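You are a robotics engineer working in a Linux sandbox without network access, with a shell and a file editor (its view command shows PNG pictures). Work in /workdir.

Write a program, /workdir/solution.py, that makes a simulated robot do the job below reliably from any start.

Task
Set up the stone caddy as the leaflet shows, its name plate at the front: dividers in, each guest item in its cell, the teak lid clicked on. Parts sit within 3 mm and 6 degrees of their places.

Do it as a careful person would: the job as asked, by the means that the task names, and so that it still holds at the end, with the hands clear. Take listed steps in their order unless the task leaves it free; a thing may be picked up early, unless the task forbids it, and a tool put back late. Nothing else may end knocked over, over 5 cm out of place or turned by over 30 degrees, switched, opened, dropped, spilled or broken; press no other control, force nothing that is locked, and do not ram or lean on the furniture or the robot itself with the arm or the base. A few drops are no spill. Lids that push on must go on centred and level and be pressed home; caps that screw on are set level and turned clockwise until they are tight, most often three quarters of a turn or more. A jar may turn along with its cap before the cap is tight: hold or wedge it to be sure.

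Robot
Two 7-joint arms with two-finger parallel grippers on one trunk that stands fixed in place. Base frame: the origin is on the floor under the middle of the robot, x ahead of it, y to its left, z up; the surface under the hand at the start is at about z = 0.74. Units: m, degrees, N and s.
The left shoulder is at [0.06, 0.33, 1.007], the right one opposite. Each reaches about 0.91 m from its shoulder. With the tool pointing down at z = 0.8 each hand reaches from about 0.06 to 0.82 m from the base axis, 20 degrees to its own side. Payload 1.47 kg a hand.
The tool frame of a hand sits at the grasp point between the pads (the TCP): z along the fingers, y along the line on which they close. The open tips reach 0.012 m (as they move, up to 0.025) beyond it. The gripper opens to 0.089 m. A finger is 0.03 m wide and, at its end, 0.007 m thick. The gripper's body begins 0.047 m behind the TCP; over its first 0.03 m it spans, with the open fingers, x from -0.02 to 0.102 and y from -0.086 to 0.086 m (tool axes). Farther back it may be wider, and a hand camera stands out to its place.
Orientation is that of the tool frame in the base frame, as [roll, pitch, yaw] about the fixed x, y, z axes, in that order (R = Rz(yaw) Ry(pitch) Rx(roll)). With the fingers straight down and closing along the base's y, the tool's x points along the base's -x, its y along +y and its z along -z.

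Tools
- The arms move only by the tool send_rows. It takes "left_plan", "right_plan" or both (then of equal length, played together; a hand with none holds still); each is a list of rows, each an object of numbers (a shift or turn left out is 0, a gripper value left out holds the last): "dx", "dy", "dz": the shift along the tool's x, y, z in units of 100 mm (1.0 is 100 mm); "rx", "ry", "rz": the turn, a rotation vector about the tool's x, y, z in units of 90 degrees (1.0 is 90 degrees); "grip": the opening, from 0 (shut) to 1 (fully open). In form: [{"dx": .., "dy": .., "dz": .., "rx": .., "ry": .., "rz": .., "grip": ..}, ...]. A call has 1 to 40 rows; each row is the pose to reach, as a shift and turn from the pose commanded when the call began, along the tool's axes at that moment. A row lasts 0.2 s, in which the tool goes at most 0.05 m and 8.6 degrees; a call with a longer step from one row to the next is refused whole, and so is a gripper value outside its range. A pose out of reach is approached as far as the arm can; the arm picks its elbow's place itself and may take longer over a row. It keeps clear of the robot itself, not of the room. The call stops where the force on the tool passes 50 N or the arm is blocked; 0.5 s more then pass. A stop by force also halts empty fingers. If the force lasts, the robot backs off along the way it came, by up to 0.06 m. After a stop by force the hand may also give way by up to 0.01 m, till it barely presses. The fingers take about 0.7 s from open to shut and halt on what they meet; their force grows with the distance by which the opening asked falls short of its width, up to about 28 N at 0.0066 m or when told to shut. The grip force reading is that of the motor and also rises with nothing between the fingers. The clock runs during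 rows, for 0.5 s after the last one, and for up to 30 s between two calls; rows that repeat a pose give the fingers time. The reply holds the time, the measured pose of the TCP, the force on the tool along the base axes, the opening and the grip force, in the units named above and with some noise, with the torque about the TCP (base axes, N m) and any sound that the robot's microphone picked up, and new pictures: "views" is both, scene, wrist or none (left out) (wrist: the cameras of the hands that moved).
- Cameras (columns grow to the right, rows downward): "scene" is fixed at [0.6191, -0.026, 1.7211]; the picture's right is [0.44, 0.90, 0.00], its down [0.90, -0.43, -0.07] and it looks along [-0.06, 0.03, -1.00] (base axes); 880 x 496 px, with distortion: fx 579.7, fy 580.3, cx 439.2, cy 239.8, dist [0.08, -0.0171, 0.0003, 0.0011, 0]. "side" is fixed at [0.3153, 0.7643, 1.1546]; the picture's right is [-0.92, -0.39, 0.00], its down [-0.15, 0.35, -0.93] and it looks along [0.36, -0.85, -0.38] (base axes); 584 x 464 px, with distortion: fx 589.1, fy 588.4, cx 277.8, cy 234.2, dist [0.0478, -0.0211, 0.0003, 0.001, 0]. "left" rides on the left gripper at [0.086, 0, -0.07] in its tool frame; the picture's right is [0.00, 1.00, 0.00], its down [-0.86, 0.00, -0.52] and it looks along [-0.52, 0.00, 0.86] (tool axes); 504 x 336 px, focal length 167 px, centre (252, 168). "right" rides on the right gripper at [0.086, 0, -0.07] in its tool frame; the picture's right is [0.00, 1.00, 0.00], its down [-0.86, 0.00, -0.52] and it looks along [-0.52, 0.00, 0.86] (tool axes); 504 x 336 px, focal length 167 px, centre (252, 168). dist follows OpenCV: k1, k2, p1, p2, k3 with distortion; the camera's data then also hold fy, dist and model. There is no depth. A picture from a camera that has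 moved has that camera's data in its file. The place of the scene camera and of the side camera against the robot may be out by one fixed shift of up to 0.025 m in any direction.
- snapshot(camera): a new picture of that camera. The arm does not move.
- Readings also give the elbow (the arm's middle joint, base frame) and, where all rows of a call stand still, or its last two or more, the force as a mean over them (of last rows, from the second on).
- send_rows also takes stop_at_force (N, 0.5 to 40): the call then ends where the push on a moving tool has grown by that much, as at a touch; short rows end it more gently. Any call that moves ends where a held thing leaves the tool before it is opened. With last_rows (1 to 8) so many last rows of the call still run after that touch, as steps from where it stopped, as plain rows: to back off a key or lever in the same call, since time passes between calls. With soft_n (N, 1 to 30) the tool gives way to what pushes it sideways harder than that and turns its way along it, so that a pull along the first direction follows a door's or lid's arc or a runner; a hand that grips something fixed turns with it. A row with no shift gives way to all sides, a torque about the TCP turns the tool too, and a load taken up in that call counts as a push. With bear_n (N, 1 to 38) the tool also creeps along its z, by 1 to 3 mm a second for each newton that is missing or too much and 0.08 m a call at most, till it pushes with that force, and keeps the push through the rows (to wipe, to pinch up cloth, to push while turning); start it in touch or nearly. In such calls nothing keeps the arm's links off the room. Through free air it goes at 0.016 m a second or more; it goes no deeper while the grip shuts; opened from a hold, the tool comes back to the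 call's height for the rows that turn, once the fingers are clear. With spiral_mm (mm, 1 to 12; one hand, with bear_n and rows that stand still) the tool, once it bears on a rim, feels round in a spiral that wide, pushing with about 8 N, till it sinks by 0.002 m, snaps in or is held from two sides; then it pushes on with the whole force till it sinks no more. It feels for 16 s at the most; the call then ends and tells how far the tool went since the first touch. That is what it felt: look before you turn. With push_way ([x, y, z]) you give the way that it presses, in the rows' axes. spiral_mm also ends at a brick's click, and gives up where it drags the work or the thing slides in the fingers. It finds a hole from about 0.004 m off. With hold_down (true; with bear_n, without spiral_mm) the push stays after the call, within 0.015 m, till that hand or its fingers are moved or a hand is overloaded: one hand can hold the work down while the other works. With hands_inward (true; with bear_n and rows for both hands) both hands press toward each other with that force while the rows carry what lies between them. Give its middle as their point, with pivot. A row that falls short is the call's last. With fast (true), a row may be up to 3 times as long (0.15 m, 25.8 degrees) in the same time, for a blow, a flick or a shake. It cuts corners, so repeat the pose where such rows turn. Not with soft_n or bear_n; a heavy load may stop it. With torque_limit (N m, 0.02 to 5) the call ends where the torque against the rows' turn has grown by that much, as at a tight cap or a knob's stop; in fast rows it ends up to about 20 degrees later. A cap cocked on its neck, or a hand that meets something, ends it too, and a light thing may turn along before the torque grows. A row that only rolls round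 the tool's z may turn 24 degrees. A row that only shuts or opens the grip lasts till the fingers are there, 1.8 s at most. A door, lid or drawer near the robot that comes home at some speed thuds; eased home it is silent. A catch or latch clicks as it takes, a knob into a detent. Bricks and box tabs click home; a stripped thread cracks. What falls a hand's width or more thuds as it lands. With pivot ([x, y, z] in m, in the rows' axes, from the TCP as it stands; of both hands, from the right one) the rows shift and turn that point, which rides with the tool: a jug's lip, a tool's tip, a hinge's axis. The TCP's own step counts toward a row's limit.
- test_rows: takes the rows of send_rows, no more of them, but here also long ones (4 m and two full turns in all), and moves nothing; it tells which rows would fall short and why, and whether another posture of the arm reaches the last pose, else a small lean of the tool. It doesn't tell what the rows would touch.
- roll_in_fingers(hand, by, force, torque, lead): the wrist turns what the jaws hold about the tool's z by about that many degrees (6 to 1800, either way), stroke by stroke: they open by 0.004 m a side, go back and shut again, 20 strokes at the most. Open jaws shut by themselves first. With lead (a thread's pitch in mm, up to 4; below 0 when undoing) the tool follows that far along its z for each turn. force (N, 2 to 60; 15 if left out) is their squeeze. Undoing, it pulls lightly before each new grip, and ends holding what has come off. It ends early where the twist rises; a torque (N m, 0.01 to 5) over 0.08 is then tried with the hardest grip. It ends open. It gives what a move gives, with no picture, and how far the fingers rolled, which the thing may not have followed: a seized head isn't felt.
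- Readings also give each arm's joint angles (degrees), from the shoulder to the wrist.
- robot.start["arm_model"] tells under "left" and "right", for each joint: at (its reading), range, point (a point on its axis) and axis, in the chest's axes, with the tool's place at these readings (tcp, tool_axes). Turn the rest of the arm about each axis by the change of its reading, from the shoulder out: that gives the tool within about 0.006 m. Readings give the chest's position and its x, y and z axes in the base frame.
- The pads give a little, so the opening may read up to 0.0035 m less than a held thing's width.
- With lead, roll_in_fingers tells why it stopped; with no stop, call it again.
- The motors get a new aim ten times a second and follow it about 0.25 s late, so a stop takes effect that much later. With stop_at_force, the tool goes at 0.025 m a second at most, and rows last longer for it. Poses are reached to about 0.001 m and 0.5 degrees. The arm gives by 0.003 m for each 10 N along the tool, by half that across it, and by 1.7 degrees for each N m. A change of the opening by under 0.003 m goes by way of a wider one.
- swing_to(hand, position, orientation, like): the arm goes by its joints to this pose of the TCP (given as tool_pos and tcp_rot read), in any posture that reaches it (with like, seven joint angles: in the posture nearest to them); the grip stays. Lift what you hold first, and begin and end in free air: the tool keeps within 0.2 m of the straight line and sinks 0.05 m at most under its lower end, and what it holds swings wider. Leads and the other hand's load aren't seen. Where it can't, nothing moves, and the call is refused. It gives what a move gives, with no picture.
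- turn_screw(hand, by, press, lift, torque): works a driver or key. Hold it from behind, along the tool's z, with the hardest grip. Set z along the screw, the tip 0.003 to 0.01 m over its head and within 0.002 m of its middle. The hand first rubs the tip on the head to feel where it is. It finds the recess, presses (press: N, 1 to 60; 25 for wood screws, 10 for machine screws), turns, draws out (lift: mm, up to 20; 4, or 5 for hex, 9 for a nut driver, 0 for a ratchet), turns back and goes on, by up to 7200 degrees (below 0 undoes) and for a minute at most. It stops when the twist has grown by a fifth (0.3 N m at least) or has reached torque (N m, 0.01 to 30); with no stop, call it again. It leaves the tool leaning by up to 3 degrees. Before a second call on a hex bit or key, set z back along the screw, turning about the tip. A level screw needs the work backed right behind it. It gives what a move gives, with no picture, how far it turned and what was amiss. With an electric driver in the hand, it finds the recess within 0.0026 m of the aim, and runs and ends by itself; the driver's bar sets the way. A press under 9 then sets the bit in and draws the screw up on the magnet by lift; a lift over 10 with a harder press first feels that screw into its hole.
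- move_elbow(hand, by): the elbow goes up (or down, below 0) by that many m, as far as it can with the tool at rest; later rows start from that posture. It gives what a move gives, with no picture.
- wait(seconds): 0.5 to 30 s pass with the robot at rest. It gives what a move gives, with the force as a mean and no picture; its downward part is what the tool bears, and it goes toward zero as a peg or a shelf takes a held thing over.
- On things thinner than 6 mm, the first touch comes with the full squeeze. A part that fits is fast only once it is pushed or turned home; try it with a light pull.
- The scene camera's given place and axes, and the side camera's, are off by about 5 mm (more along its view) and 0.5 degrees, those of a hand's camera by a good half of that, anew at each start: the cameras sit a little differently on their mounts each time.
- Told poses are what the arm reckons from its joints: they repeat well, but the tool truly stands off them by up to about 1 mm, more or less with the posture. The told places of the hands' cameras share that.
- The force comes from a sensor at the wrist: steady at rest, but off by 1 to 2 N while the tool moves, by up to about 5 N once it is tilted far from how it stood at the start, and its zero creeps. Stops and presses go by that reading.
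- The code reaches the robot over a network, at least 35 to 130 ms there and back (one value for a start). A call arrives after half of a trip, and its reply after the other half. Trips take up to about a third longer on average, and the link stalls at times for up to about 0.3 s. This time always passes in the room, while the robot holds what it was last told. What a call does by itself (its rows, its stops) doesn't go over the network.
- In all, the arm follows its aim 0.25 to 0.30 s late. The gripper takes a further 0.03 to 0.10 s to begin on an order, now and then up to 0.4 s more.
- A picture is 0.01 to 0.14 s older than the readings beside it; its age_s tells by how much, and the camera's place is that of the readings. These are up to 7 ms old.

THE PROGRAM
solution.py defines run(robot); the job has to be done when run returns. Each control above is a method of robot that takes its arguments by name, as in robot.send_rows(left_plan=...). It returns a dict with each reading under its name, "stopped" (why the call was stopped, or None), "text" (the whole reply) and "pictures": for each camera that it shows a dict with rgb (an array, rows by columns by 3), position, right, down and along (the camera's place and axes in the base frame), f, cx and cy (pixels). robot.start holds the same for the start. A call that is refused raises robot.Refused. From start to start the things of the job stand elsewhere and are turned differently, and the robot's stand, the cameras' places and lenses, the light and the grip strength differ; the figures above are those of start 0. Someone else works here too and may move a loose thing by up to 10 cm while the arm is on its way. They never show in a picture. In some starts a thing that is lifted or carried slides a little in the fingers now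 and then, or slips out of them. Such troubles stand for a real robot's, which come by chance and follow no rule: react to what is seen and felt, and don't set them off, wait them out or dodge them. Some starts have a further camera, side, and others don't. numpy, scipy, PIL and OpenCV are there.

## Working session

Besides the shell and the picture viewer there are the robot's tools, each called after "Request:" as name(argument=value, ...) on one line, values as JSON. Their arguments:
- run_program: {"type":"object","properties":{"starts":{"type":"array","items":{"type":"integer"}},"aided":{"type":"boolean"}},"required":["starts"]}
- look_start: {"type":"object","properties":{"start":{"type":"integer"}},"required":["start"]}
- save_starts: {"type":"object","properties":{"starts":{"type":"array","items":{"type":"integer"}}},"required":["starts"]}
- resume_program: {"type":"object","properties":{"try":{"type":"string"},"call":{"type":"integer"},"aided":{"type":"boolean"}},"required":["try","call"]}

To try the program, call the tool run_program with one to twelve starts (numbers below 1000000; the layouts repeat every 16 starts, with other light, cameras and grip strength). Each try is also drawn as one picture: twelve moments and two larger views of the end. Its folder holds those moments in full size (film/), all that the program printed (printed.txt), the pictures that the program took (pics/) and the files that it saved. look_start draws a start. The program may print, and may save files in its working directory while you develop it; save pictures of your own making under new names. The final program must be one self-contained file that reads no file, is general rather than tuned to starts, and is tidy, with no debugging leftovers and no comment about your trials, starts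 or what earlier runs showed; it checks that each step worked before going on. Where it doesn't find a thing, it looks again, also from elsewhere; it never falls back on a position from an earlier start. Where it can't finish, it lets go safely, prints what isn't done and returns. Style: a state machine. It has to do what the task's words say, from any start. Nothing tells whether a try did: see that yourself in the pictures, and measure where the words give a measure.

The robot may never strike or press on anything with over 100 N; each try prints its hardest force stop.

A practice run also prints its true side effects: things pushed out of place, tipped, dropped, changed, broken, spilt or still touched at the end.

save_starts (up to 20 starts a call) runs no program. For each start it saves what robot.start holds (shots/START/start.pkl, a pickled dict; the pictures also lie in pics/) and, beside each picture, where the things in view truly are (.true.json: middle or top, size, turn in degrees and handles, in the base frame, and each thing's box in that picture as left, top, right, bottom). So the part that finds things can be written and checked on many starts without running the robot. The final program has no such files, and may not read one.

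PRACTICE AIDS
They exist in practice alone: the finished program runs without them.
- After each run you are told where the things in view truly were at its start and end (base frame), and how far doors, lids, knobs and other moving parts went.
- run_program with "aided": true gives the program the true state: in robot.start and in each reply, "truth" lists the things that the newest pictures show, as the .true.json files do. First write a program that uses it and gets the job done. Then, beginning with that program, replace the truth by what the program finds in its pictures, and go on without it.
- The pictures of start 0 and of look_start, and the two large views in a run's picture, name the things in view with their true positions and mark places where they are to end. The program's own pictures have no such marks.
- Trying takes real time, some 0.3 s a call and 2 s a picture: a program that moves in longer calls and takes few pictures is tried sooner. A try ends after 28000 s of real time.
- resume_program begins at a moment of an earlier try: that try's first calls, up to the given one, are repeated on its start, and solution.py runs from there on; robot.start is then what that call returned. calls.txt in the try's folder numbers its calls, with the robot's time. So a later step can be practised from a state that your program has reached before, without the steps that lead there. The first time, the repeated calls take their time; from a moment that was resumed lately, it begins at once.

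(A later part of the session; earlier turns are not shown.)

```bash
cd /workdir; ls; wc -l src/*; ls dev; ls runs | tail -12
```

```text
dev
pics
runs
shots
solution.py
src
start0
    24 src/a_head.py
   206 src/b_geometry.py
    71 src/b_gripper.py
   239 src/c_parts.py
   238 src/d_vision.py
   179 src/e_search.py
   322 src/f_world.py
   133 src/g_arms.py
   300 src/h_planning.py
   472 src/i_job.py
  2184 total
build.sh
cal1.py
cal2.py
cal3.py
col.py
common.py
dbg.py
drop.py
e1.py
e2.py
e3.py
e4.py
e5.py
e6.py
e7.py
e8.py
e_lid1.py
e_lid2.py
e_lid3.py
e_x.py
ed.py
lib.py
m2.py
mini.py
montage.py
out
show.sh
src_v1
src_v2
src_v3
src_v4
src_v5
t1.py
t10.py
t11.py
t12.py
t13.py
t14.py
t15.py
t16.py
t17.py
t18.py
t19.py
t2.py
t20.py
t21.py
t22.py
t23.py
t24.py
t25.py
t26.py
t27.py
t28.py
t29.py
t3.py
t4.py
t5.py
t6.py
t7.py
t8.py
t9.py
tort.py
tort_items.py
028_start22
028_start25
029_start18
029_start22
029_start25
032_start16
032_start18
032_start25
033_start16
033_start18
033_start19
033_start23
```

```bash
cd /workdir; cat src/a_head.py src/b_geometry.py src/b_gripper.py src/c_parts.py
```

```text
"""Sets up the amenity caddy as its leaflet shows.

The caddy is slid to a place within reach, its name plate toward the robot. Then the long
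divider, the two short ones, the three bottles, the two boxes and the jar go in, and the teak
lid is clicked onto the jar. A state machine drives the work; each step is checked by sight
and touch before the next begins.

Things are found by their colours in the fixed camera, and measured by fitting the edges of
their shapes in the hand cameras. Units: metres, degrees and newtons, in the base frame.
A pose is a 4 x 4 matrix. A thing's own frame stands on the middle of its foot, z up.
"""
import collections
import contextlib
import functools
import itertools

import cv2
import numpy as np
from scipy.spatial.transform import Rotation



class Setback(Exception):
    """A step didn't work out."""

# ---------------------------------------------------------------------------------------------
# Geometry
# ---------------------------------------------------------------------------------------------

def wrap(angle, period=360.0):
    return (angle + period / 2) % period - period / 2


def shift(x=0.0, y=0.0, z=0.0):
    pose = np.eye(4)
    pose[:3, 3] = x, y, z
    return pose


def turn(axis, angle):
    pose = np.eye(4)
    i, j = {'x': (1, 2), 'y': (2, 0), 'z': (0, 1)}[axis]
    c, s = np.cos(np.radians(angle)), np.sin(np.radians(angle))
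    pose[i, i], pose[i, j], pose[j, i], pose[j, j] = c, -s, s, c
    return pose


def standing(x, y, z, yaw=0.0):
    return shift(x, y, z) @ turn('z', yaw)


def twist(vector):
    """The pose for a shift and a rotation vector (radians)."""
    pose = shift(*vector[:3])
    pose[:3, :3] = Rotation.from_rotvec(vector[3:]).as_matrix()
    return pose


def untwist(pose):
    return np.r_[pose[:3, 3], Rotation.from_matrix(pose[:3, :3]).as_rotvec()]


def inverse(pose):
    out = np.eye(4)
    out[:3, :3] = pose[:3, :3].T
    out[:3, 3] = -pose[:3, :3].T @ pose[:3, 3]
    return out


def apply(pose, points):
    return np.asarray(points) @ pose[:3, :3].T + pose[:3, 3]


def bearing(vector):
    return np.degrees(np.arctan2(vector[1], vector[0]))


def yaw_of(pose):
    return bearing(pose[:, 0])


def lean_of(pose):
    """The angle between the pose's z and straight up."""
    return np.degrees(np.arccos(np.clip(pose[2, 2], -1, 1)))


def length(vector):
    return float(np.linalg.norm(vector))


def unit(vectors):
    return vectors / np.maximum(np.linalg.norm(vectors, axis=-1, keepdims=True), 1e-12)


class Block:
    """A box along the axes of its thing."""

    def __init__(self, x, y, z):
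        self.low, self.high = np.sort([x, y, z], axis=1).T
        self.corners = np.array(list(itertools.product(*zip(self.low, self.high))))

    def distance(self, points):
        out = np.maximum(self.low - points, points - self.high)
        return np.linalg.norm(np.maximum(out, 0), axis=-1) + np.minimum(out.max(-1), 0)

    def skin(self, step):
        lines = [np.linspace(a, b, int(np.ceil((b - a) / step)) + 1)
                 for a, b in zip(self.low, self.high)]
        points = np.stack(np.meshgrid(*lines), axis=-1).reshape(-1, 3)
        return points[self.distance(points) > -1e-9]

    def crosses(self, starts, ways, grow):
        """Which of the stretches from starts to starts + ways pass through it."""
        ways = np.where(np.abs(ways) < 1e-12, 1e-12, ways)
        a, b = (self.low - grow - starts) / ways, (self.high + grow - starts) / ways
        return np.maximum(np.minimum(a, b).max(-1), 0) < np.minimum(np.maximum(a, b).min(-1), 1)


class Drum:
    """A cylinder round the z axis of its thing."""

    def __init__(self, radius, foot, top):
        self.radius, self.foot, self.top = radius, foot, top
        around = np.linspace(0, 2 * np.pi, 20, endpoint=False)
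        self.corners = np.array([(radius * np.cos(a), radius * np.sin(a), z)
                                 for z in (foot, top) for a in around])

    def distance(self, points):
        across = np.hypot(points[..., 0], points[..., 1]) - self.radius
        along = np.maximum(self.foot - points[..., 2], points[..., 2] - self.top)
        return (np.hypot(np.maximum(across, 0), np.maximum(along, 0))
                + np.minimum(np.maximum(across, along), 0))

    def skin(self, step):
        heights = np.linspace(self.foot, self.top, int(np.ceil((self.top - self.foot) / step)) + 1)
        return np.vstack([self.corners[:20] * (1, 1, 0) + (0, 0, z) for z in heights])

    def crosses(self, starts, ways, grow):
        a = np.maximum((ways[:, :2] ** 2).sum(1), 1e-14)
        b = (starts[:, :2] * ways[:, :2]).sum(1)
        square = b * b - a * ((starts[:, :2] ** 2).sum(1) - (self.radius + grow) ** 2)
        root = np.sqrt(np.maximum(square, 0))
        rise = np.where(np.abs(ways[:, 2]) < 1e-12, 1e-12, ways[:, 2])
        c, d = (self.foot - grow - starts[:, 2]) / rise, (self.top + grow - starts[:, 2]) / rise
        enter = np.maximum(np.maximum((-b - root) / a, np.minimum(c, d)), 0)
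        leave = np.minimum(np.minimum((-b + root) / a, np.maximum(c, d)), 1)
        return (square > 0) & (enter < leave)


class Shape:
    """Convex solids, and the edges by which a camera can measure them."""

    STEP = 0.002

    def __init__(self, *solids):
        self.solids = list(solids)
        self.corners = np.vstack([solid.corners for solid in solids])
        ends = np.cumsum([0] + [len(solid.corners) for solid in solids])
        self.spans = [slice(a, b) for a, b in zip(ends, ends[1:])]      # each solid's corners
        self.low, self.high = self.corners.min(0), self.corners.max(0)
        self.middle = (self.low + self.high) / 2
        self.skin = np.vstack([solid.skin(0.012) for solid in solids])
        self.limbs = []
        self.wire = np.zeros((0, 4, 3))     # point, tangent and the normals of the two faces

    def add_line(self, start, end, first, second, gaps=()):
        start, end = np.array(start, float), np.array(end, float)
        size = length(end - start)
        along = np.linspace(0.0012, size - 0.0012, max(2, round(size / self.STEP)))
        for gap in gaps:
            along = along[np.abs(along - size / 2 - gap) > 0.005]
        way = (end - start) / size
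        self.wire = np.vstack([self.wire, [(start + way * s, way, first, second) for s in along]])
        return self

    def add_block_edges(self, block, gaps=None):
        """All twelve edges; gaps tells, by the side's z (1 or -1), where notches cut along x."""
        axes, ends = np.eye(3), {-1: block.low, 1: block.high}
        for way, (j, k) in enumerate(((2, 1), (2, 0), (0, 1))):
            for side_j, side_k in itertools.product((-1, 1), repeat=2):
                start = block.low.copy()
                start[j], start[k] = ends[side_j][j], ends[side_k][k]
                end = start.copy()
                end[way] = block.high[way]
                cuts = (gaps or {}).get(side_j, ()) if way == 0 else ()
                self.add_line(start, end, axes[j] * side_j, axes[k] * side_k, cuts)
        return self

    def add_ring(self, radius, z, facing):
        around = np.linspace(0, 2 * np.pi, round(2 * np.pi * radius / self.STEP), endpoint=False)
        out = np.c_[np.cos(around), np.sin(around), 0 * around]
        ring = [(o * radius + (0, 0, z), (-o[1], o[0], 0), (0, 0, facing), o) for o in out]
        self.wire = np.vstack([self.wire, ring])
        return self

    def add_limbs(self, *drums):
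        self.limbs += drums
        return self

    def distance(self, points):
        return np.min([solid.distance(points) for solid in self.solids], axis=0)

    def crosses(self, starts, ways, grow=0.0):
        return np.any([solid.crosses(starts, ways, grow) for solid in self.solids], axis=0)

    def edges(self, eye):
        """The edge points that show from eye, with tangents, the way off the thing, and
        whether each lies on its outline."""
        points, tangents, first, second = self.wire.transpose(1, 0, 2)
        sight = unit(eye - points)
        a, b = (first * sight).sum(1), (second * sight).sum(1)
        sliver = ((a > 0) & (a < 0.06)) | ((b > 0) & (b < 0.06))
        shown = ((a > 0) | (b > 0)) & ~sliver
        crease = (a > 0) & (b > 0)
        outward = np.where(crease[:, None], second - first, first + second)
        parts = [(points[shown], tangents[shown], outward[shown], crease[shown])]
        for drum in self.limbs:
            if np.hypot(*eye[:2]) > drum.radius * 1.2:
                spread = np.arccos(drum.radius / np.hypot(*eye[:2]))
                z = np.arange(drum.foot + 0.002, drum.top - 0.001, self.STEP)[:, None] * (0, 0, 1)
                for angle in np.arctan2(eye[1], eye[0]) + np.array([-spread, spread]):
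                    out = np.array([np.cos(angle), np.sin(angle), 0])
                    parts.append((z + out * drum.radius, 0 * z + (0, 0, 1), 0 * z + out,
                                  np.zeros(len(z), bool)))
        points, tangents, outward, crease = (np.concatenate(part) for part in zip(*parts))
        outside = points + np.where(crease[:, None], 0, unit(outward) * 0.0008)
        free = ~self.crosses(outside + unit(eye - points) * 0.001, eye - points)
        outline = ~crease & ~self.crosses(outside, points - eye)
        return points[free], tangents[free], outward[free], outline[free]



# ---------------------------------------------------------------------------------------------
# The gripper
# ---------------------------------------------------------------------------------------------

DOWN = turn('x', 180)
FULL_GAP = 0.0889
CAMERA_MOUNT = (0.086, 0.0, -0.07)


def tip_reach(gap):
    """How far the finger tips reach beyond the TCP; they swing forward as they shut."""
    return np.sqrt(0.055 ** 2 - (gap / 2 - 0.009) ** 2) - 0.0299


def finger_blocks(gap):
    tip, blocks = tip_reach(gap), []
    for s in (-1, 1):
        inner = s * gap / 2
        blocks += [Block((-0.016, 0.016), (inner, inner + s * 0.007), (tip - 0.040, tip)),
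                   Block((-0.016, 0.016), (inner, inner + s * 0.013), (tip - 0.045, tip - 0.017)),
                   Block((-0.020, 0.020), (inner, inner + s * 0.020), (tip - 0.056, tip - 0.037)),
                   Block((-0.020, 0.020), (inner, inner + s * 0.036), (tip - 0.075, tip - 0.050)),
                   Block((-0.020, 0.020), (s * 0.01, inner + s * 0.042), (-0.09, tip - 0.066))]
    return blocks


def bulk_solids():
    """The gripper's body, its camera and the wrist."""
    return [Block((-0.022, 0.022), (-0.05, 0.05), (-0.08, -0.047)),
            Block((0.02, 0.106), (-0.025, 0.025), (-0.16, -0.058)),
            Drum(0.045, -0.16, -0.075), Drum(0.06, -0.32, -0.16)]


@functools.lru_cache(maxsize=200)
def gripper_points(gap):
    """Points on the skin of the whole gripper, closer together on the fingers."""
    blocks = finger_blocks(gap)
    return np.vstack([block.skin(0.008) for block in blocks[:4] + blocks[5:9]]
                     + [solid.skin(0.02) for solid in blocks[4::5] + bulk_solids()])


def tips_of(tool, gap):
    return tool @ shift(z=tip_reach(gap))


class Grasp:
    """A way to hold a part: where on it the finger tips are, its width there, and how the tool
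    is turned, all in the part's frame. A gentle grasp squeezes with about 10 N, which dents no
    carton. By a grasp that stands, the part can be stood on the table."""

    def __init__(self, tips, width, gentle=False, way=DOWN):
        self.tips, self.width, self.gentle = np.array(tips, float), width, gentle
        self.shut = max(width - (0.0032 if gentle else 0.008), 0)
        self.pose = shift(*tips) @ way @ shift(z=-tip_reach(width))
        self.slant = lean_of(way @ DOWN)
        self.stands = self.slant < 50

    def slanted(self, slant, size):
        """The same, with the tool leaning from the axis of a part of this size. The fingers stay
        short of the side and of the end to which they point, since it may rest on either."""
        way = DOWN @ turn('y', slant)
        across, along = 0.002 + 0.016 * np.abs(way[[0, 2], 0])
        x = np.sign(way[0, 2]) * min(0.005, self.width / 2 - across)
        z = max(self.tips[2], along) if abs(slant) <= 90 else min(self.tips[2], size - along)
        return Grasp((x, 0, z), self.width, self.gentle, way)

    def holds(self, gap):
        """Whether fingers that were told to shut on the part have it, by the gap that is left."""
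        return (self.shut + self.width) / 2 < gap < self.width + 0.004

# ---------------------------------------------------------------------------------------------
# The parts
# ---------------------------------------------------------------------------------------------

TABLE = 0.74
RIM, FLOOR, PITCH = 0.040, 0.014, 0.045     # the caddy's rim, its floor and its cells' spacing
CADDY_HALF, WALL = np.array([0.077, 0.0545]), 0.012
STAND_FLOOR, STAND_TOP, DIVIDER_HEIGHT = 0.006, 0.017, 0.040

# Colours as log(red / green), log(blue / green), measured against the table in the same picture:
# that of grey things, and from there each hue's range of directions and its least strength.
GREY = np.array([0.12, -0.095])
HUES = {'teal': (163, 215, 0.30), 'blue': (115, 158, 0.33), 'purple': (45, 100, 0.20),
        'pink': (-18, 35, 0.14), 'wood': (-63, -28, 0.13), 'yellow': (-95, -65, 0.28)}


def caddy_shape():
    """The name plate is on the side toward -y."""
    (a, b), (c, d) = CADDY_HALF, CADDY_HALF - WALL
    shape = Shape(Block((-a, a), (-b, b), (0, FLOOR)),
                  *(Block((-a, a), (s * d, s * b), (0, RIM)) for s in (-1, 1)),
                  *(Block((s * c, s * a), (-b, b), (0, RIM)) for s in (-1, 1)))
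    up = (0, 0, 1)
    for s in (-1, 1):
        shape.add_line((-a, s * b, RIM), (a, s * b, RIM), up, (0, s, 0))
        shape.add_line((s * a, -b, RIM), (s * a, b, RIM), up, (s, 0, 0))
        shape.add_line((-c, s * d, RIM), (c, s * d, RIM), up, (0, -s, 0), (-PITCH / 2, PITCH / 2))
        shape.add_line((s * c, -d, RIM), (s * c, d, RIM), up, (-s, 0, 0), (0,))
    return shape


def leaflet_shape():
    """The board, in a frame that leans with it: x along its foot, z up its face."""
    half, height = 0.2115, 0.303
    shape = Shape(Block((-half, half), (0, 0.005), (0, height)))
    shape.add_line((-half, 0, 0), (half, 0, 0), (0, -1, 0), (0, 0, -1))
    for s in (-1, 1):
        shape.add_line((s * half, 0, 0), (s * half, 0, 0.2), (0, -1, 0), (s, 0, 0))
    return shape


def stand_shape():
    """The dividers' stand: a plate with three pairs of rails along x."""
    rails = [Block((-0.036, 0.036), (y - 0.007, y + 0.007), (0, STAND_TOP)) for y in (-0.045, 0, 0.045)]
    return Shape(Block((-0.04, 0.04), (-0.065, 0.065), (0, STAND_FLOOR)), *rails)


def carton_shape():
    block = Block((-0.0184, 0.0184), (-0.0184, 0.0184), (0, 0.058))
    return Shape(block).add_block_edges(block)


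def bottle_shape():
    body, cap = Drum(0.018, 0, 0.068), Drum(0.0125, 0.079, 0.092)
    shape = Shape(body, Drum(0.014, 0.068, 0.075), Drum(0.010, 0.075, 0.079), cap)
    shape.add_ring(0.0175, 0, -1).add_ring(0.0125, 0.079, -1).add_ring(0.012, 0.092, 1)
    return shape.add_limbs(body, cap)


def jar_shape():
    body = Drum(0.018, 0, 0.0465)
    shape = Shape(body, Drum(0.014, 0.0465, 0.0535)).add_ring(0.0175, 0, -1)
    return shape.add_ring(0.018, 0.0465, 1).add_ring(0.0135, 0.0535, 1).add_limbs(body)


def lid_shape():
    drum = Drum(0.018, 0, 0.014)
    return Shape(drum).add_ring(0.0178, 0, -1).add_ring(0.0178, 0.014, 1).add_limbs(drum)


class Thing:
    """Something on the table.

    colours: its main colour, then others that it shows; contents: those of what may be in it.
    rests: the ways it can lie on the table, by name and the usual one first, each as its pose
    over a spot and the turn after which it looks the same (0 if round). Where it lies in none of
    them, on or against something, its rest is 'astray'.
    """

    def __init__(self, name, shape, colours, rests, contents=()):
        self.name, self.shape, self.rests = name, shape, rests
        self.colours, self.contents = colours, contents
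        self.top, self.period = shape.high[2], rests['upright'][1]
        self.pose, self.rest = None, next(iter(rests))

    @property
    def middle(self):
        return apply(self.pose, self.shape.middle)


class Part(Thing):
    """Something that goes into the caddy.

    home: its pose there. entry: how far above that it first meets something. grasps: the ways to
    hold it; the first, its head, is the one by which it goes in. marks: what tells its top from
    its foot where its outline doesn't; each has points, the way that they face, and a step that
    leads from them to plain surface on either side.
    """

    def __init__(self, name, shape, colours, rests, home, entry, grasps, marks=()):
        super().__init__(name, shape, colours, rests)
        self.home, self.entry, self.marks = home, entry, marks
        self.grasps, self.head = grasps, grasps[0]
        self.is_divider = 'racked' in rests
        self.placed = self.held = False
        self.fell_near = None       # where it may have fallen, till that has been looked into
        self.looked = []            # the spots at which it has been sought in vain since
        self.in_doubt = False       # whether it may be the other way up
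        self.tried = []             # the poses of the finger tips that have failed to take it

    def lose(self, place):
        """Notes that it has got away near this place."""
        self.pose, self.fell_near, self.looked = None, np.array(place), []
        self.placed = self.held = False

    def forget(self):
        """Notes that it is no longer where it was. If it lay astray, it will be close by."""
        if self.rest == 'astray':
            self.lose(self.middle)
        self.pose = None

    def has_failed(self, tips):
        return any(length((tips - other)[:3, 3]) < 0.007 and abs(tips[:3, 1] @ other[:3, 1]) > 0.95
                   for other in self.tried)

    def turned_over(self, pose):
        """The pose the other way up, with its body in the same space."""
        return pose @ shift(z=self.shape.corners[self.shape.spans[0], 2].max()) @ turn('y', 180)

    def spins(self):
        """The turns about its own axis after which it is as it was."""
        return [turn('z', angle) for angle in range(0, 360, self.period or 15)]


def make_caddy():
    return Thing('caddy', caddy_shape(), ('grey',), {'upright': (np.eye(4), 180)}, (*HUES, 'dark'))


def make_leaflet():
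    colours = ('grey', 'dark', *HUES)
    return Thing('leaflet', leaflet_shape(), colours, {'upright': (turn('x', -30), 360)})


def make_stand():
    return Thing('stand', stand_shape(), ('dark', 'grey'), {'upright': (np.eye(4), 180)})


def on_its_side(shape):
    return shift(0, shape.high[2] / 2, shape.high[1]) @ turn('x', 90)


def divider_grasps(size):
    """By the faces, at either end and from all round; and, for where it lies flat, from edge to
    edge at one end."""
    half = DIVIDER_HEIGHT / 2
    by_faces = [Grasp((-end * (size / 2 - half), 0, half), 0.005, way=DOWN @ turn('y', end * slant))
                for slant in (0, 15, 30, 45, 68, 90, 112, 135, 158, 180) for end in (-1, 1)]
    by_edges = [Grasp((size / 2 - inset, -0.0017 * face, half), DIVIDER_HEIGHT,
                      way=turn('z', -slant * face) @ turn('x', 90 * face) @ turn('z', spin))
                for inset, slant in ((0.015, 0), (-0.002, 0), (0.008, 25))
                for face in (-1, 1) for spin in (0, 180)]
    return by_faces + by_edges


def make_divider(name, size, notches, edge, home, entry, off_middle):
    """The notches are in its upper edge (1) or its lower one (-1)."""
    block = Block((-size / 2, size / 2), (-0.0025, 0.0025), (0, DIVIDER_HEIGHT))
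    shape, half = Shape(block).add_block_edges(block, {edge: notches}), DIVIDER_HEIGHT / 2
    rests = {'racked': (shift(z=STAND_FLOOR), 180), 'upright': (np.eye(4), 180),
             'fallen': (on_its_side(shape), 180)}
    grasps = [Grasp((off_middle, 0, 0.021), 0.005)] + divider_grasps(size)
    slots = [(x, 0.0015, half + edge * z) for x in notches for z in (0.004, 0.008, 0.012, 0.016)]
    marks = [[apply(turn('z', side), item) for item in (slots, (0, 1, 0), (0.008, 0, 0))]
             for side in (0, 180)]
    return Part(name, shape, ('wood',), rests, home, entry, grasps, marks)


def cell(column, row):
    return shift(column * PITCH, row * PITCH / 2, FLOOR)


def make_item(name, shape, colours, period, home, head, waist, marks=(), entry=DIVIDER_HEIGHT):
    """An item can be taken by its waist from above, from the side and from below; if it is short
    enough, also from end to end."""
    rests = {'upright': (np.eye(4), period), 'fallen': (on_its_side(shape), 180 if period else 360)}
    size = shape.high[2]
    most = 45 if size > 0.03 else 38        # the slant that keeps the camera off the table
    slants = (0, 15, -15, 30, -30, 45, -most, 90, -90, 180 - most)
    grasps = [head] + [waist.slanted(slant, size) for slant in slants]
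    if size < FULL_GAP - 0.024:
        grasps += [Grasp((0, 0.004, size / 2), size, waist.gentle, turn('x', -90) @ turn('z', spin))
                   for spin in (0, 180)]
    return Part(name, shape, colours, rests, home, entry, grasps, marks)


def make_bottle(name, colour, column):
    return make_item(name, bottle_shape(), (colour, 'grey', 'dark'), 0, cell(column, 1),
                     Grasp((0, 0, 0.080), 0.025), Grasp((0, 0, 0.042), 0.036))


def make_carton(name, colour, column):
    """Its marks are the line of print under its top."""
    line = [(0.0184, y, z) for y in np.linspace(-0.011, 0.011, 9) for z in (0.047, 0.048, 0.049)]
    marks = [[apply(turn('z', side), item) for item in (line, (1, 0, 0), (0, 0, 0.0055))]
             for side in range(0, 360, 90)]
    return make_item(name, carton_shape(), (colour,), 90, cell(column, -1),
                     Grasp((0, 0, 0.042), 0.0368, True), Grasp((0, 0, 0.026), 0.0368, True), marks)


def make_jar():
    return make_item('cotton jar', jar_shape(), ('grey',), 0, cell(0, -1),
                     Grasp((0, 0, 0.0475), 0.0287), Grasp((0, 0, 0.022), 0.036))


def make_lid():
    """Its mark is the dark inner wall of its hollow underside."""
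    out = np.array([turn('z', angle)[:3, 0] for angle in range(0, 360, 10)])
    return make_item('teak lid', lid_shape(), ('wood',), 0, shift(z=0.0465),
                     Grasp((0, 0, 0.004), 0.036), Grasp((0, 0, 0.006), 0.036),
                     [(out * 0.013, (0, 0, -1), out * 0.003)], 0.007)


def make_parts():
    """The parts in the leaflet's order. The back row is toward +y. A short divider is held
    beside its middle, where it crosses the long one."""
    crossings = (-PITCH / 2, PITCH / 2)
    shorts = [make_divider(which + ' short divider', 0.092, (0,), -1, standing(x, 0, FLOOR, 90),
                           DIVIDER_HEIGHT, -PITCH / 2)
              for which, x in zip(('first', 'second'), crossings)]
    return [make_divider('long divider', 0.137, crossings, 1, shift(z=FLOOR), RIM - FLOOR, 0),
            *shorts,
            make_bottle('shampoo', 'yellow', -1),
            make_bottle('body lotion', 'pink', 0),
            make_bottle('shower gel', 'teal', 1),
            make_carton('bath salts', 'purple', -1),
            make_carton('shower cap', 'blue', 1),
            make_jar(),
            make_lid()]
```

```bash
cd /workdir; cat src/d_vision.py src/e_search.py
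```

```text
# ---------------------------------------------------------------------------------------------
# Vision
# ---------------------------------------------------------------------------------------------

def paint(mask, pixels):
    hull = cv2.convexHull(np.round(np.clip(pixels, -4e3, 4e3) * 8).astype(np.int32))
    cv2.fillConvexPoly(mask, hull, 1, shift=3)


def disc(radius):
    return cv2.getStructuringElement(cv2.MORPH_ELLIPSE, (2 * radius + 1, 2 * radius + 1))


class View:
    """A picture, sorted by colour, with the camera that took it."""

    def __init__(self, camera, picture, fixes, tool=None, gap=None):
        self.camera, self.fixes, self.tool, self.gap = camera, fixes, tool, gap
        self.told = shift(*(picture['position'] if tool is None else apply(tool, CAMERA_MOUNT)))
        axes = np.column_stack([picture[key] for key in ('right', 'down', 'along')])
        self.told[:3, :3] = Rotation.from_matrix(axes).as_matrix()
        self.focal = np.array([picture['f'], picture.get('fy', picture['f'])])
        self.centre = np.array([picture['cx'], picture['cy']]) - 0.5
        self.dist = np.asarray(picture.get('dist', np.zeros(5)), float)
        self.rgb = np.asarray(picture['rgb'], np.float32)
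        self.size = self.rgb.shape[:2]
        self.sort_colours()
        self.covered = self.own_hand() if tool is not None else np.zeros(self.size, bool)

    @property
    def pose(self):
        return self.told @ twist(self.fixes[self.camera])

    def sort_colours(self):
        logs = np.log(cv2.GaussianBlur(self.rgb, (0, 0), 0.8) + 4)
        sample = logs[::3, ::3].reshape(-1, 3)
        sample = sample[sample[:, 1] > np.log(60)]
        blueness = sample[:, 2] - sample[:, 0]
        counts, steps = np.histogram(blueness, 90, (-0.3, 0.6))
        counts = np.convolve(counts, np.hanning(9), 'same')
        peaks = (counts >= np.roll(counts, 1)) & (counts >= np.roll(counts, -1))
        bluest = steps[np.flatnonzero(peaks & (counts > 0.15 * counts.max()))[-1]]
        table = sample[np.abs(blueness - bluest) < 0.04]
        self.light = logs[..., 1] - np.median(table[:, 1])
        tint = (logs[..., ::2] - logs[..., 1:2]) - np.median(table[:, ::2] - table[:, 1:2], axis=0)
        self.tint = tint - GREY.astype(np.float32)
        strength = np.linalg.norm(self.tint, axis=2)
        hue = np.degrees(np.arctan2(self.tint[..., 1], self.tint[..., 0]))
        self.masks = {name: ((hue - low) % 360 < high - low) & (strength > least)
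                      for name, (low, high, least) in HUES.items()}
        coloured = np.any(list(self.masks.values()), axis=0)
        self.faint = {name: ((hue - low + 12) % 360 < high - low + 24) & (strength > 0.4 * least)
                      for name, (low, high, least) in HUES.items() if name != 'blue'}
        self.masks['table'] = ~coloured & (np.linalg.norm(tint, axis=2) < strength)
        plain = ~coloured & ~self.masks['table']
        self.masks['grey'] = plain & (self.light > -0.62)
        self.masks['dark'] = ~coloured & (self.light < -0.62)

    def own_hand(self):
        """The pixels that the camera's own gripper may cover."""
        mask = np.zeros(self.size, np.uint8)
        mask[290:] = 1
        for block in finger_blocks(self.gap):
            paint(mask, self.project(apply(self.tool, block.corners)))
        return cv2.dilate(mask, disc(2)) > 0

    def project(self, points, pose=None):
        seen = apply(inverse(self.pose if pose is None else pose), points)
        flat = seen[..., :2] / np.maximum(seen[..., 2:], 0.005)
        if self.dist.any():
            k1, k2, p1, p2, k3 = self.dist
            x, y = flat[..., 0], flat[..., 1]
            r = np.minimum(x * x + y * y, 2.0)
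            gain = 1 + r * (k1 + r * (k2 + r * k3))
            flat = np.stack([x * gain + 2 * p1 * x * y + p2 * (r + 2 * x * x),
                             y * gain + 2 * p2 * x * y + p1 * (r + 2 * y * y)], axis=-1)
        return flat * self.focal + self.centre

    def onto_level(self, pixels, z):
        """Where the rays of these pixels meet the height z."""
        flat = ((np.reshape(pixels, (-1, 1, 2)) - self.centre) / self.focal).astype(float)
        flat = cv2.undistortPoints(flat, np.eye(3), self.dist)[:, 0]
        pose = self.pose
        rays = np.c_[flat, np.ones(len(flat))] @ pose[:3, :3].T
        return pose[:3, 3] + rays * ((z - pose[2, 3]) / np.minimum(rays[:, 2], -1e-3))[:, None]

    def silhouette(self, shape, pose, grow=0, above=0.0):
        """The pixels that the shape covers, or as much of it as lies above a height: a mask, and
        the window of the picture that it fills."""
        corners = apply(pose, shape.corners)
        pixels = self.project(np.maximum(corners, (-np.inf, -np.inf, above)))
        low = np.clip(pixels.min(0) - grow - 1, 0, np.array(self.size[::-1]) - 1).astype(int)
        high = np.clip(pixels.max(0) + grow + 2, low + 1, self.size[::-1]).astype(int)
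        mask = np.zeros((high - low)[::-1], np.uint8)
        for solid in shape.spans:
            if corners[solid, 2].max() > above:
                paint(mask, pixels[solid] - low)
        if grow:
            mask = cv2.dilate(mask, disc(grow))
        return mask > 0, np.s_[low[1]:high[1], low[0]:high[0]]

    def inside(self, pixels, margin=3):
        return np.all((pixels > margin) & (pixels < np.array(self.size[::-1]) - 1 - margin), axis=-1)

    def open_to(self, pixels):
        """Which of the pixels are in the picture, and not covered by the camera's own gripper."""
        return self.inside(pixels) & (self.sample(self.covered, pixels[None])[0] < 0.1)

    def sample(self, image, pixels):
        flat = pixels.reshape(len(pixels), -1, 2).astype(np.float32)
        out = cv2.remap(image.astype(np.float32, copy=False), flat, None, cv2.INTER_LINEAR,
                        borderMode=cv2.BORDER_REPLICATE)
        return out.reshape(pixels.shape[:-1] + image.shape[2:])


def find_edges(view, shape, pose, colours, hiders, reach):
    """Seeks each visible edge point of the shape within reach pixels of where it should show.

    Returns the points (in the thing's frame), the pixels where they were found, the edges'
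    normals there, which of them lie on the outline, and the number of points that were sought.
    """
    camera = view.pose
    points, tangents, outward, outline = shape.edges(apply(inverse(pose), camera[:3, 3]))
    placed = apply(pose, points)
    pixels = view.project(placed, camera)
    along = view.project(apply(pose, points + tangents * 0.001), camera) - pixels
    keep = view.inside(pixels) & (np.linalg.norm(along, axis=1) > 0.12 * view.focal[0] * 0.001
                                  / np.linalg.norm(placed - camera[:3, 3], axis=1))
    for other, its_pose in hiders:
        local = inverse(its_pose)
        starts = apply(local, placed)
        keep &= ~other.crosses(starts, apply(local, camera[:3, 3]) - starts, 0.0015)
    if keep.any():
        keep[keep] = view.sample(view.covered, pixels[keep, None])[:, 0] < 0.1
    if not keep.any():
        return np.zeros((0, 3)), np.zeros((0, 2)), np.zeros((0, 2)), np.zeros(0), 0
    points, outward, outline, pixels = points[keep], outward[keep], outline[keep], pixels[keep]
    along = unit(along[keep])
    normals = np.c_[-along[:, 1], along[:, 0]]
    off = view.project(apply(pose, points + outward * 0.001), camera) - pixels
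    normals *= np.where((normals * off).sum(1) < 0, -1, 1)[:, None]

    steps = np.arange(-reach - 2, reach + 2.01, 0.5)
    grid = (pixels[:, None, None] + normals[:, None, None] * steps[:, None, None]
            + along[:, None, None] * np.array([-1.0, 0.0, 1.0])[:, None])
    profile = view.sample(view.rgb, grid).mean(2)
    slope = (profile[:, 5:-3] - profile[:, 3:-5])
    strength = np.linalg.norm(slope, axis=2)
    own = np.any([view.faint.get(c, view.masks[c]) for c in colours], axis=0)
    if colours[0] == 'grey':
        own = view.masks['grey']
    own = view.sample(own, grid).mean(2)
    inner, outer = own[:, :-8], own[:, 8:]
    gate = inner * np.where(outline[:, None], 1 - 0.75 * outer, 1.0)
    if colours[0] == 'grey':
        gate = gate * np.where(slope.sum(2) < 0, 1.0, 0.4 * (1 - outer))
    peak = (strength >= np.roll(strength, 1, 1)) & (strength >= np.roll(strength, -1, 1))
    peak[:, [0, -1]] = False
    score = peak * gate * np.sqrt(strength) * np.exp(-0.5 * (steps[4:-4] / reach) ** 2)
    best, rows = np.clip(score.argmax(1), 1, score.shape[1] - 2), np.arange(len(score))
    before, at, after = (strength[rows, best + i] for i in (-1, 0, 1))
    where = steps[4:-4][best] + 0.25 * (before - after) / np.minimum(before - 2 * at + after, -1e-6)
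    found = (score[rows, best] > 1.0) & (at > 7)
    pixels = pixels + normals * where[:, None]
    return points[found], pixels[found], normals[found], outline[found], len(points)


class Estimate:
    """A thing's pose as a fit may change it: by a twist about pivot, of the given spread
    (metres and degrees). With in_hand, pose and pivot count from the tool of each view.
    A seventh unknown takes up the pixels by which blur makes the thing look thicker."""

    def __init__(self, shape, colours, pose, spread, pivot=None, in_hand=False):
        self.shape, self.colours, self.in_hand = shape, colours, in_hand
        self.start = pose
        self.pivot = shift(*apply(pose, shape.middle)) if pivot is None else pivot
        self.spread = np.r_[spread[:3], np.radians(spread[3:]), 0.4] + 1e-7
        self.change = np.zeros(7)
        self.matched = self.sought = 0

    @property
    def pose(self):
        return self.pivot @ twist(self.change[:6]) @ inverse(self.pivot) @ self.start

    @property
    def share(self):
        return self.matched / max(self.sought, 1)

    def frame(self, view):
        return view.tool if self.in_hand else np.eye(4)


def fit(sightings, hiders=(), reaches=(4, 3, 2, 1.5), camera_spread=None):
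    """Fits estimates to the edges in views. sightings pairs each view with the estimates that
    it shows. With camera_spread, the mounting error of the views' camera is fitted too."""
    estimates = list(dict.fromkeys(e for _, shown in sightings for e in shown))
    fix = sightings[0][0].fixes[sightings[0][0].camera]
    spreads = np.concatenate([e.spread for e in estimates] + [np.full(6, 1e-7)])
    if camera_spread is not None:
        spreads[-6:] = np.r_[camera_spread[:3], np.radians(camera_spread[3:])]
    for reach in reaches:
        matches = []
        for e in estimates:
            e.sought = 0
        for view, shown in sightings:
            for e in shown:
                others = [(o.shape, o.frame(view) @ o.pose) for o in shown if o is not e]
                *found, sought = find_edges(view, e.shape, e.frame(view) @ e.pose, e.colours,
                                            list(hiders) + others, reach)
                matches.append((view, e, *found))
                e.sought += sought
        for _ in range(4):
            state = np.concatenate([e.change for e in estimates] + [fix * (camera_spread is not None)])
            normal, pull = np.diag(spreads ** -2.0), -state / spreads ** 2
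            for e in estimates:
                e.matched = 0
            for view, e, points, pixels, normals, outline in matches:
                camera, pivot = view.pose, e.frame(view) @ e.pivot
                placed = apply(e.frame(view) @ e.pose, points)
                miss = ((view.project(placed, camera) - pixels) * normals).sum(1) + e.change[6] * outline
                seen, scaled = apply(inverse(camera), placed), normals * view.focal
                slope = np.c_[scaled, -(scaled * seen[:, :2]).sum(1) / seen[:, 2]] / seen[:, 2:]
                local = slope @ camera[:3, :3].T @ pivot[:3, :3]
                lever = apply(inverse(pivot), placed) - e.change[:3]
                rows, i = np.zeros((len(miss), len(spreads))), 7 * estimates.index(e)
                rows[:, i:i + 7] = np.c_[local, np.cross(lever, local), outline]
                rows[:, -6:] = -np.c_[slope, np.cross(seen, slope)]
                weight = 2.0 / (1 + (miss / (0.3 * reach)) ** 2) ** 2
                normal += rows.T @ (rows * weight[:, None])
                pull -= rows.T @ (weight * miss)
                e.matched += int((np.abs(miss) < 0.8).sum())
            step = np.linalg.solve(normal, pull)
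            for i, e in enumerate(estimates):
                e.change = e.change + step[7 * i:7 * i + 7]
            if camera_spread is not None:
                fix += step[-6:]



ALIKE = 0.25
CELL = 0.003
GROUND = np.stack(np.meshgrid(np.arange(0.2, 1.1, CELL), np.arange(-0.66, 0.66, CELL),
                              indexing='ij'), axis=-1)


def seen_from_above(view, image, z):
    """The image, laid onto the level z as a map over GROUND; 0 outside the picture."""
    points = np.dstack([GROUND, np.full(GROUND.shape[:2], z)])
    pixels = view.project(points)
    ahead = apply(inverse(view.pose), points)[..., 2] > 0.02
    return view.sample(image, pixels) * (view.inside(pixels, 0) & ahead)


def find_leaflet(view, leaflet):
    """The leaflet stands where a band of its width is not table, with table before and beside."""
    board = ~view.masks['table'] & ~view.covered
    board = cv2.blur(board.astype(np.float32), (3, 3))
    half, lie = leaflet.shape.high[0], leaflet.rests['upright'][0]
    across, up = np.linspace(-half + 0.01, half - 0.01, 14), np.linspace(0.01, 0.09, 5)
    inside = ([(x, 0, 0.01) for x in across], [(s * (half - 0.01), 0, z) for z in up for s in (-1, 1)])
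    outside = ([(x, -0.008, -0.008) for x in across], *([(s * (half + 0.012), 0, z) for z in up]
                                                        for s in (-1, 1)))
    spots = GROUND[GROUND[:, 0, 0] > 0.55][::2, ::2].reshape(-1, 2)
    spots = np.c_[spots, np.full(len(spots), TABLE)]
    spots = spots[np.abs(view.sample(cv2.blur(board, (15, 15)), view.project(spots)[None])[0] - 0.5) < 0.4]
    best = 0.0, None
    for yaw in range(-135, -44, 2):
        def cover(points):
            pixels = view.project(spots[None] + apply(turn('z', yaw) @ lie, points)[:, None])
            return view.sample(board, pixels).mean(0)

        scores = np.min([cover(p) for p in inside], 0) - np.mean([cover(p) for p in outside], 0)
        if scores.max() > best[0]:
            best = scores.max(), standing(*spots[scores.argmax()], yaw) @ lie
    return best


class Search:
    """Looks for one thing in one view by its colours. Others are things whose place is known;
    they may hide it with what they have above the level of its foot."""

    def __init__(self, view, thing, others, level=TABLE):
        self.view, self.thing = view, thing
        self.own = view.masks[thing.colours[0]] & ~view.covered
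        self.weights = np.where(view.faint.get(thing.colours[0], False), 0.25, -1.0)
        self.weights = np.where(self.own, 1.0, self.weights).astype(np.float32)
        for colour in thing.colours[1:] + thing.contents:
            self.weights[view.masks[colour]] = 0.25
        self.blind = view.covered.copy()
        for other in others:
            mask, window = view.silhouette(other.shape, other.pose, 2)
            theirs = np.any([view.masks[colour][window] for colour in other.colours], axis=0)
            self.blind[window] |= mask & (theirs == (self.weights[window] > 0))
            mask, window = view.silhouette(other.shape, other.pose, 2, level)
            self.blind[window] |= mask & (self.weights[window] < 0)
        self.alike = self.own & self.blind & (thing.colours[0] == 'grey')
        self.own &= ~self.blind
        self.weights[self.blind] = 0
        self.weights[self.alike] = ALIKE

    def overlap(self, pose):
        mask, window = self.view.silhouette(self.thing.shape, pose)
        return float(self.weights[window][mask].sum())

    def merit(self, pose):
        """Near 1 where the thing's colours fill its outline and don't spill over it; None
        where too little of it would show."""
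        wide, window = self.view.silhouette(self.thing.shape, pose, 5)
        mask = cv2.erode(wide.astype(np.uint8), disc(5)) > 0
        ring = wide & ~(cv2.dilate(mask.astype(np.uint8), disc(1)) > 0) & ~self.blind[window]
        shown = mask & ~self.blind[window]
        framed = self.view.inside(self.view.project(apply(pose, self.thing.shape.corners)))
        if shown.sum() < max(15, 0.25 * mask.sum()) or framed.mean() < 0.4:
            return None
        own = self.own[window]
        filled = (self.weights[window][shown] > 0).mean() * min(1, 4 * own[shown].mean())
        return float(filled - (own[ring].mean() if ring.any() else 0))

    def stencil(self, pose):
        """A filter for the map: the thing's footprint, less a ring round it."""
        corners = apply(pose, self.thing.shape.corners)[:, :2]
        half = int(np.abs(corners).max() / CELL) + 7
        mask = np.zeros((2 * half + 1,) * 2, np.uint8)
        paint(mask, corners[:, ::-1] / CELL + half)
        ring = cv2.dilate(mask, disc(6)) - cv2.dilate(mask, disc(1))
        return (mask / mask.sum() - ring / ring.sum()).astype(np.float32)

    def anywhere(self):
        """The places where the thing may be, each with its merit, its pose and its rest."""
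        found = []
        for rest, (lie, period) in self.thing.rests.items():
            corners = apply(lie, self.thing.shape.corners)
            chart = seen_from_above(self.view, self.own, TABLE + 0.6 * corners[:, 2].max())
            yaws = np.arange(0, min(max(period, 1), 180), 10 if np.ptp(corners) > 0.09 else 22.5)
            replies = np.array([cv2.filter2D(chart, -1, self.stencil(turn('z', yaw) @ lie))
                                for yaw in yaws])
            strongest = replies.max(0)
            for _ in range(3):
                cell = np.unravel_index(strongest.argmax(), strongest.shape)
                if strongest[cell] < max(0.12, 0.5 * replies.max()):
                    break
                strongest[np.linalg.norm(GROUND - GROUND[cell], axis=-1) < 0.03] = 0
                yaw = yaws[replies[(slice(None), *cell)].argmax()]
                for flip in (0, 180) if period == 360 else (0,):
                    pose = climb([self], standing(*GROUND[cell], TABLE, yaw + flip) @ lie, rest)
                    found.append((self.merit(pose) or 0.0, pose, rest))
        return found


def freedom(thing, rest):
    """Which of the three shifts and three turns change the thing's look, as it rests so."""
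    if rest == 'astray':
        return np.ones(6, bool)
    return np.array([1, 1, 0, 0, 0, thing.rests[rest][1]], bool)


def overlap(searches, pose):
    return sum(search.overlap(pose) for search in searches)


def climb(searches, pose, rest):
    """The pose nearby that covers the thing's colours best."""
    thing, stride, best = searches[0].thing, 0.008, overlap(searches, pose)
    while stride > 0.0007:
        middle = shift(*apply(pose, thing.shape.middle))
        sizes = np.repeat((stride, stride / length(thing.shape.high - thing.shape.middle)), 3)
        trials = [middle @ twist(sign * step) @ inverse(middle) @ pose
                  for step in np.diag(sizes)[freedom(thing, rest)] for sign in (1, -1)]
        scores = [overlap(searches, trial) for trial in trials]
        if max(scores) > best:
            best, pose = max(scores), trials[int(np.argmax(scores))]
        else:
            stride /= 2
    return pose


def measure(views, thing, pose, rest, hiders, reaches=(3, 2, 1.5)):
    """Fits the thing to its edges in the views."""
    spread = np.where(freedom(thing, rest), np.repeat((0.004, 4), 3), (0, 0, 0.0003, 0, 0, 0))
    estimate = Estimate(thing.shape, thing.colours, pose, spread)
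    fit([(view, [estimate]) for view in views], hiders, reaches)
    return estimate


def coloured_space(searches, spot):
    """The points near the spot that show the thing's colour in all the views. Well above the
    caddy's rim, it doesn't matter if the caddy has the same."""
    near = np.arange(-0.09, 0.09, 0.004)
    lines = spot[0] + near, spot[1] + near, TABLE + np.arange(0.002, 0.15, 0.004)
    points = np.stack(np.meshgrid(*lines), axis=-1).reshape(len(near), -1, 3)
    votes = 0
    for search in searches:
        pixels = search.view.project(points)
        alike = search.view.sample(search.alike, pixels) * (points[..., 2] > TABLE + RIM + 0.02)
        votes = votes + search.view.sample(search.own, pixels) + alike
    return points[votes > max(votes.max() - 0.5, 1.5)]


def first_guesses(searches, middle):
    """Poses to start from, with the thing's middle about there, each with its rest: for each way
    in which it may rest, the few that suit its colours best and are unlike each other."""
    thing, shape = searches[0].thing, searches[0].thing.shape
    guesses = {rest: [standing(*middle[:2], TABLE, yaw) @ lie for yaw in range(0, period or 1, 15)]
               for rest, (lie, period) in thing.rests.items()}
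    guesses['astray'] = [standing(*middle, yaw) @ turn('x', tilt) @ turn('z', spin)
                         @ shift(*-shape.middle)
                         for yaw in range(0, 360, 20) for tilt in np.arange(0, 181, 22.5)
                         for spin in range(0, thing.period or 1, 30)]
    for rest, poses in guesses.items():
        kept = []
        for pose in sorted(poses, key=lambda pose: -overlap(searches, pose)):
            if len(kept) < (10 if rest == 'astray' else 4) and all(
                    shape.distance(apply(inverse(other) @ pose, shape.corners)).max() > 0.007
                    for other in kept):
                kept.append(pose)
                yield pose, rest
```

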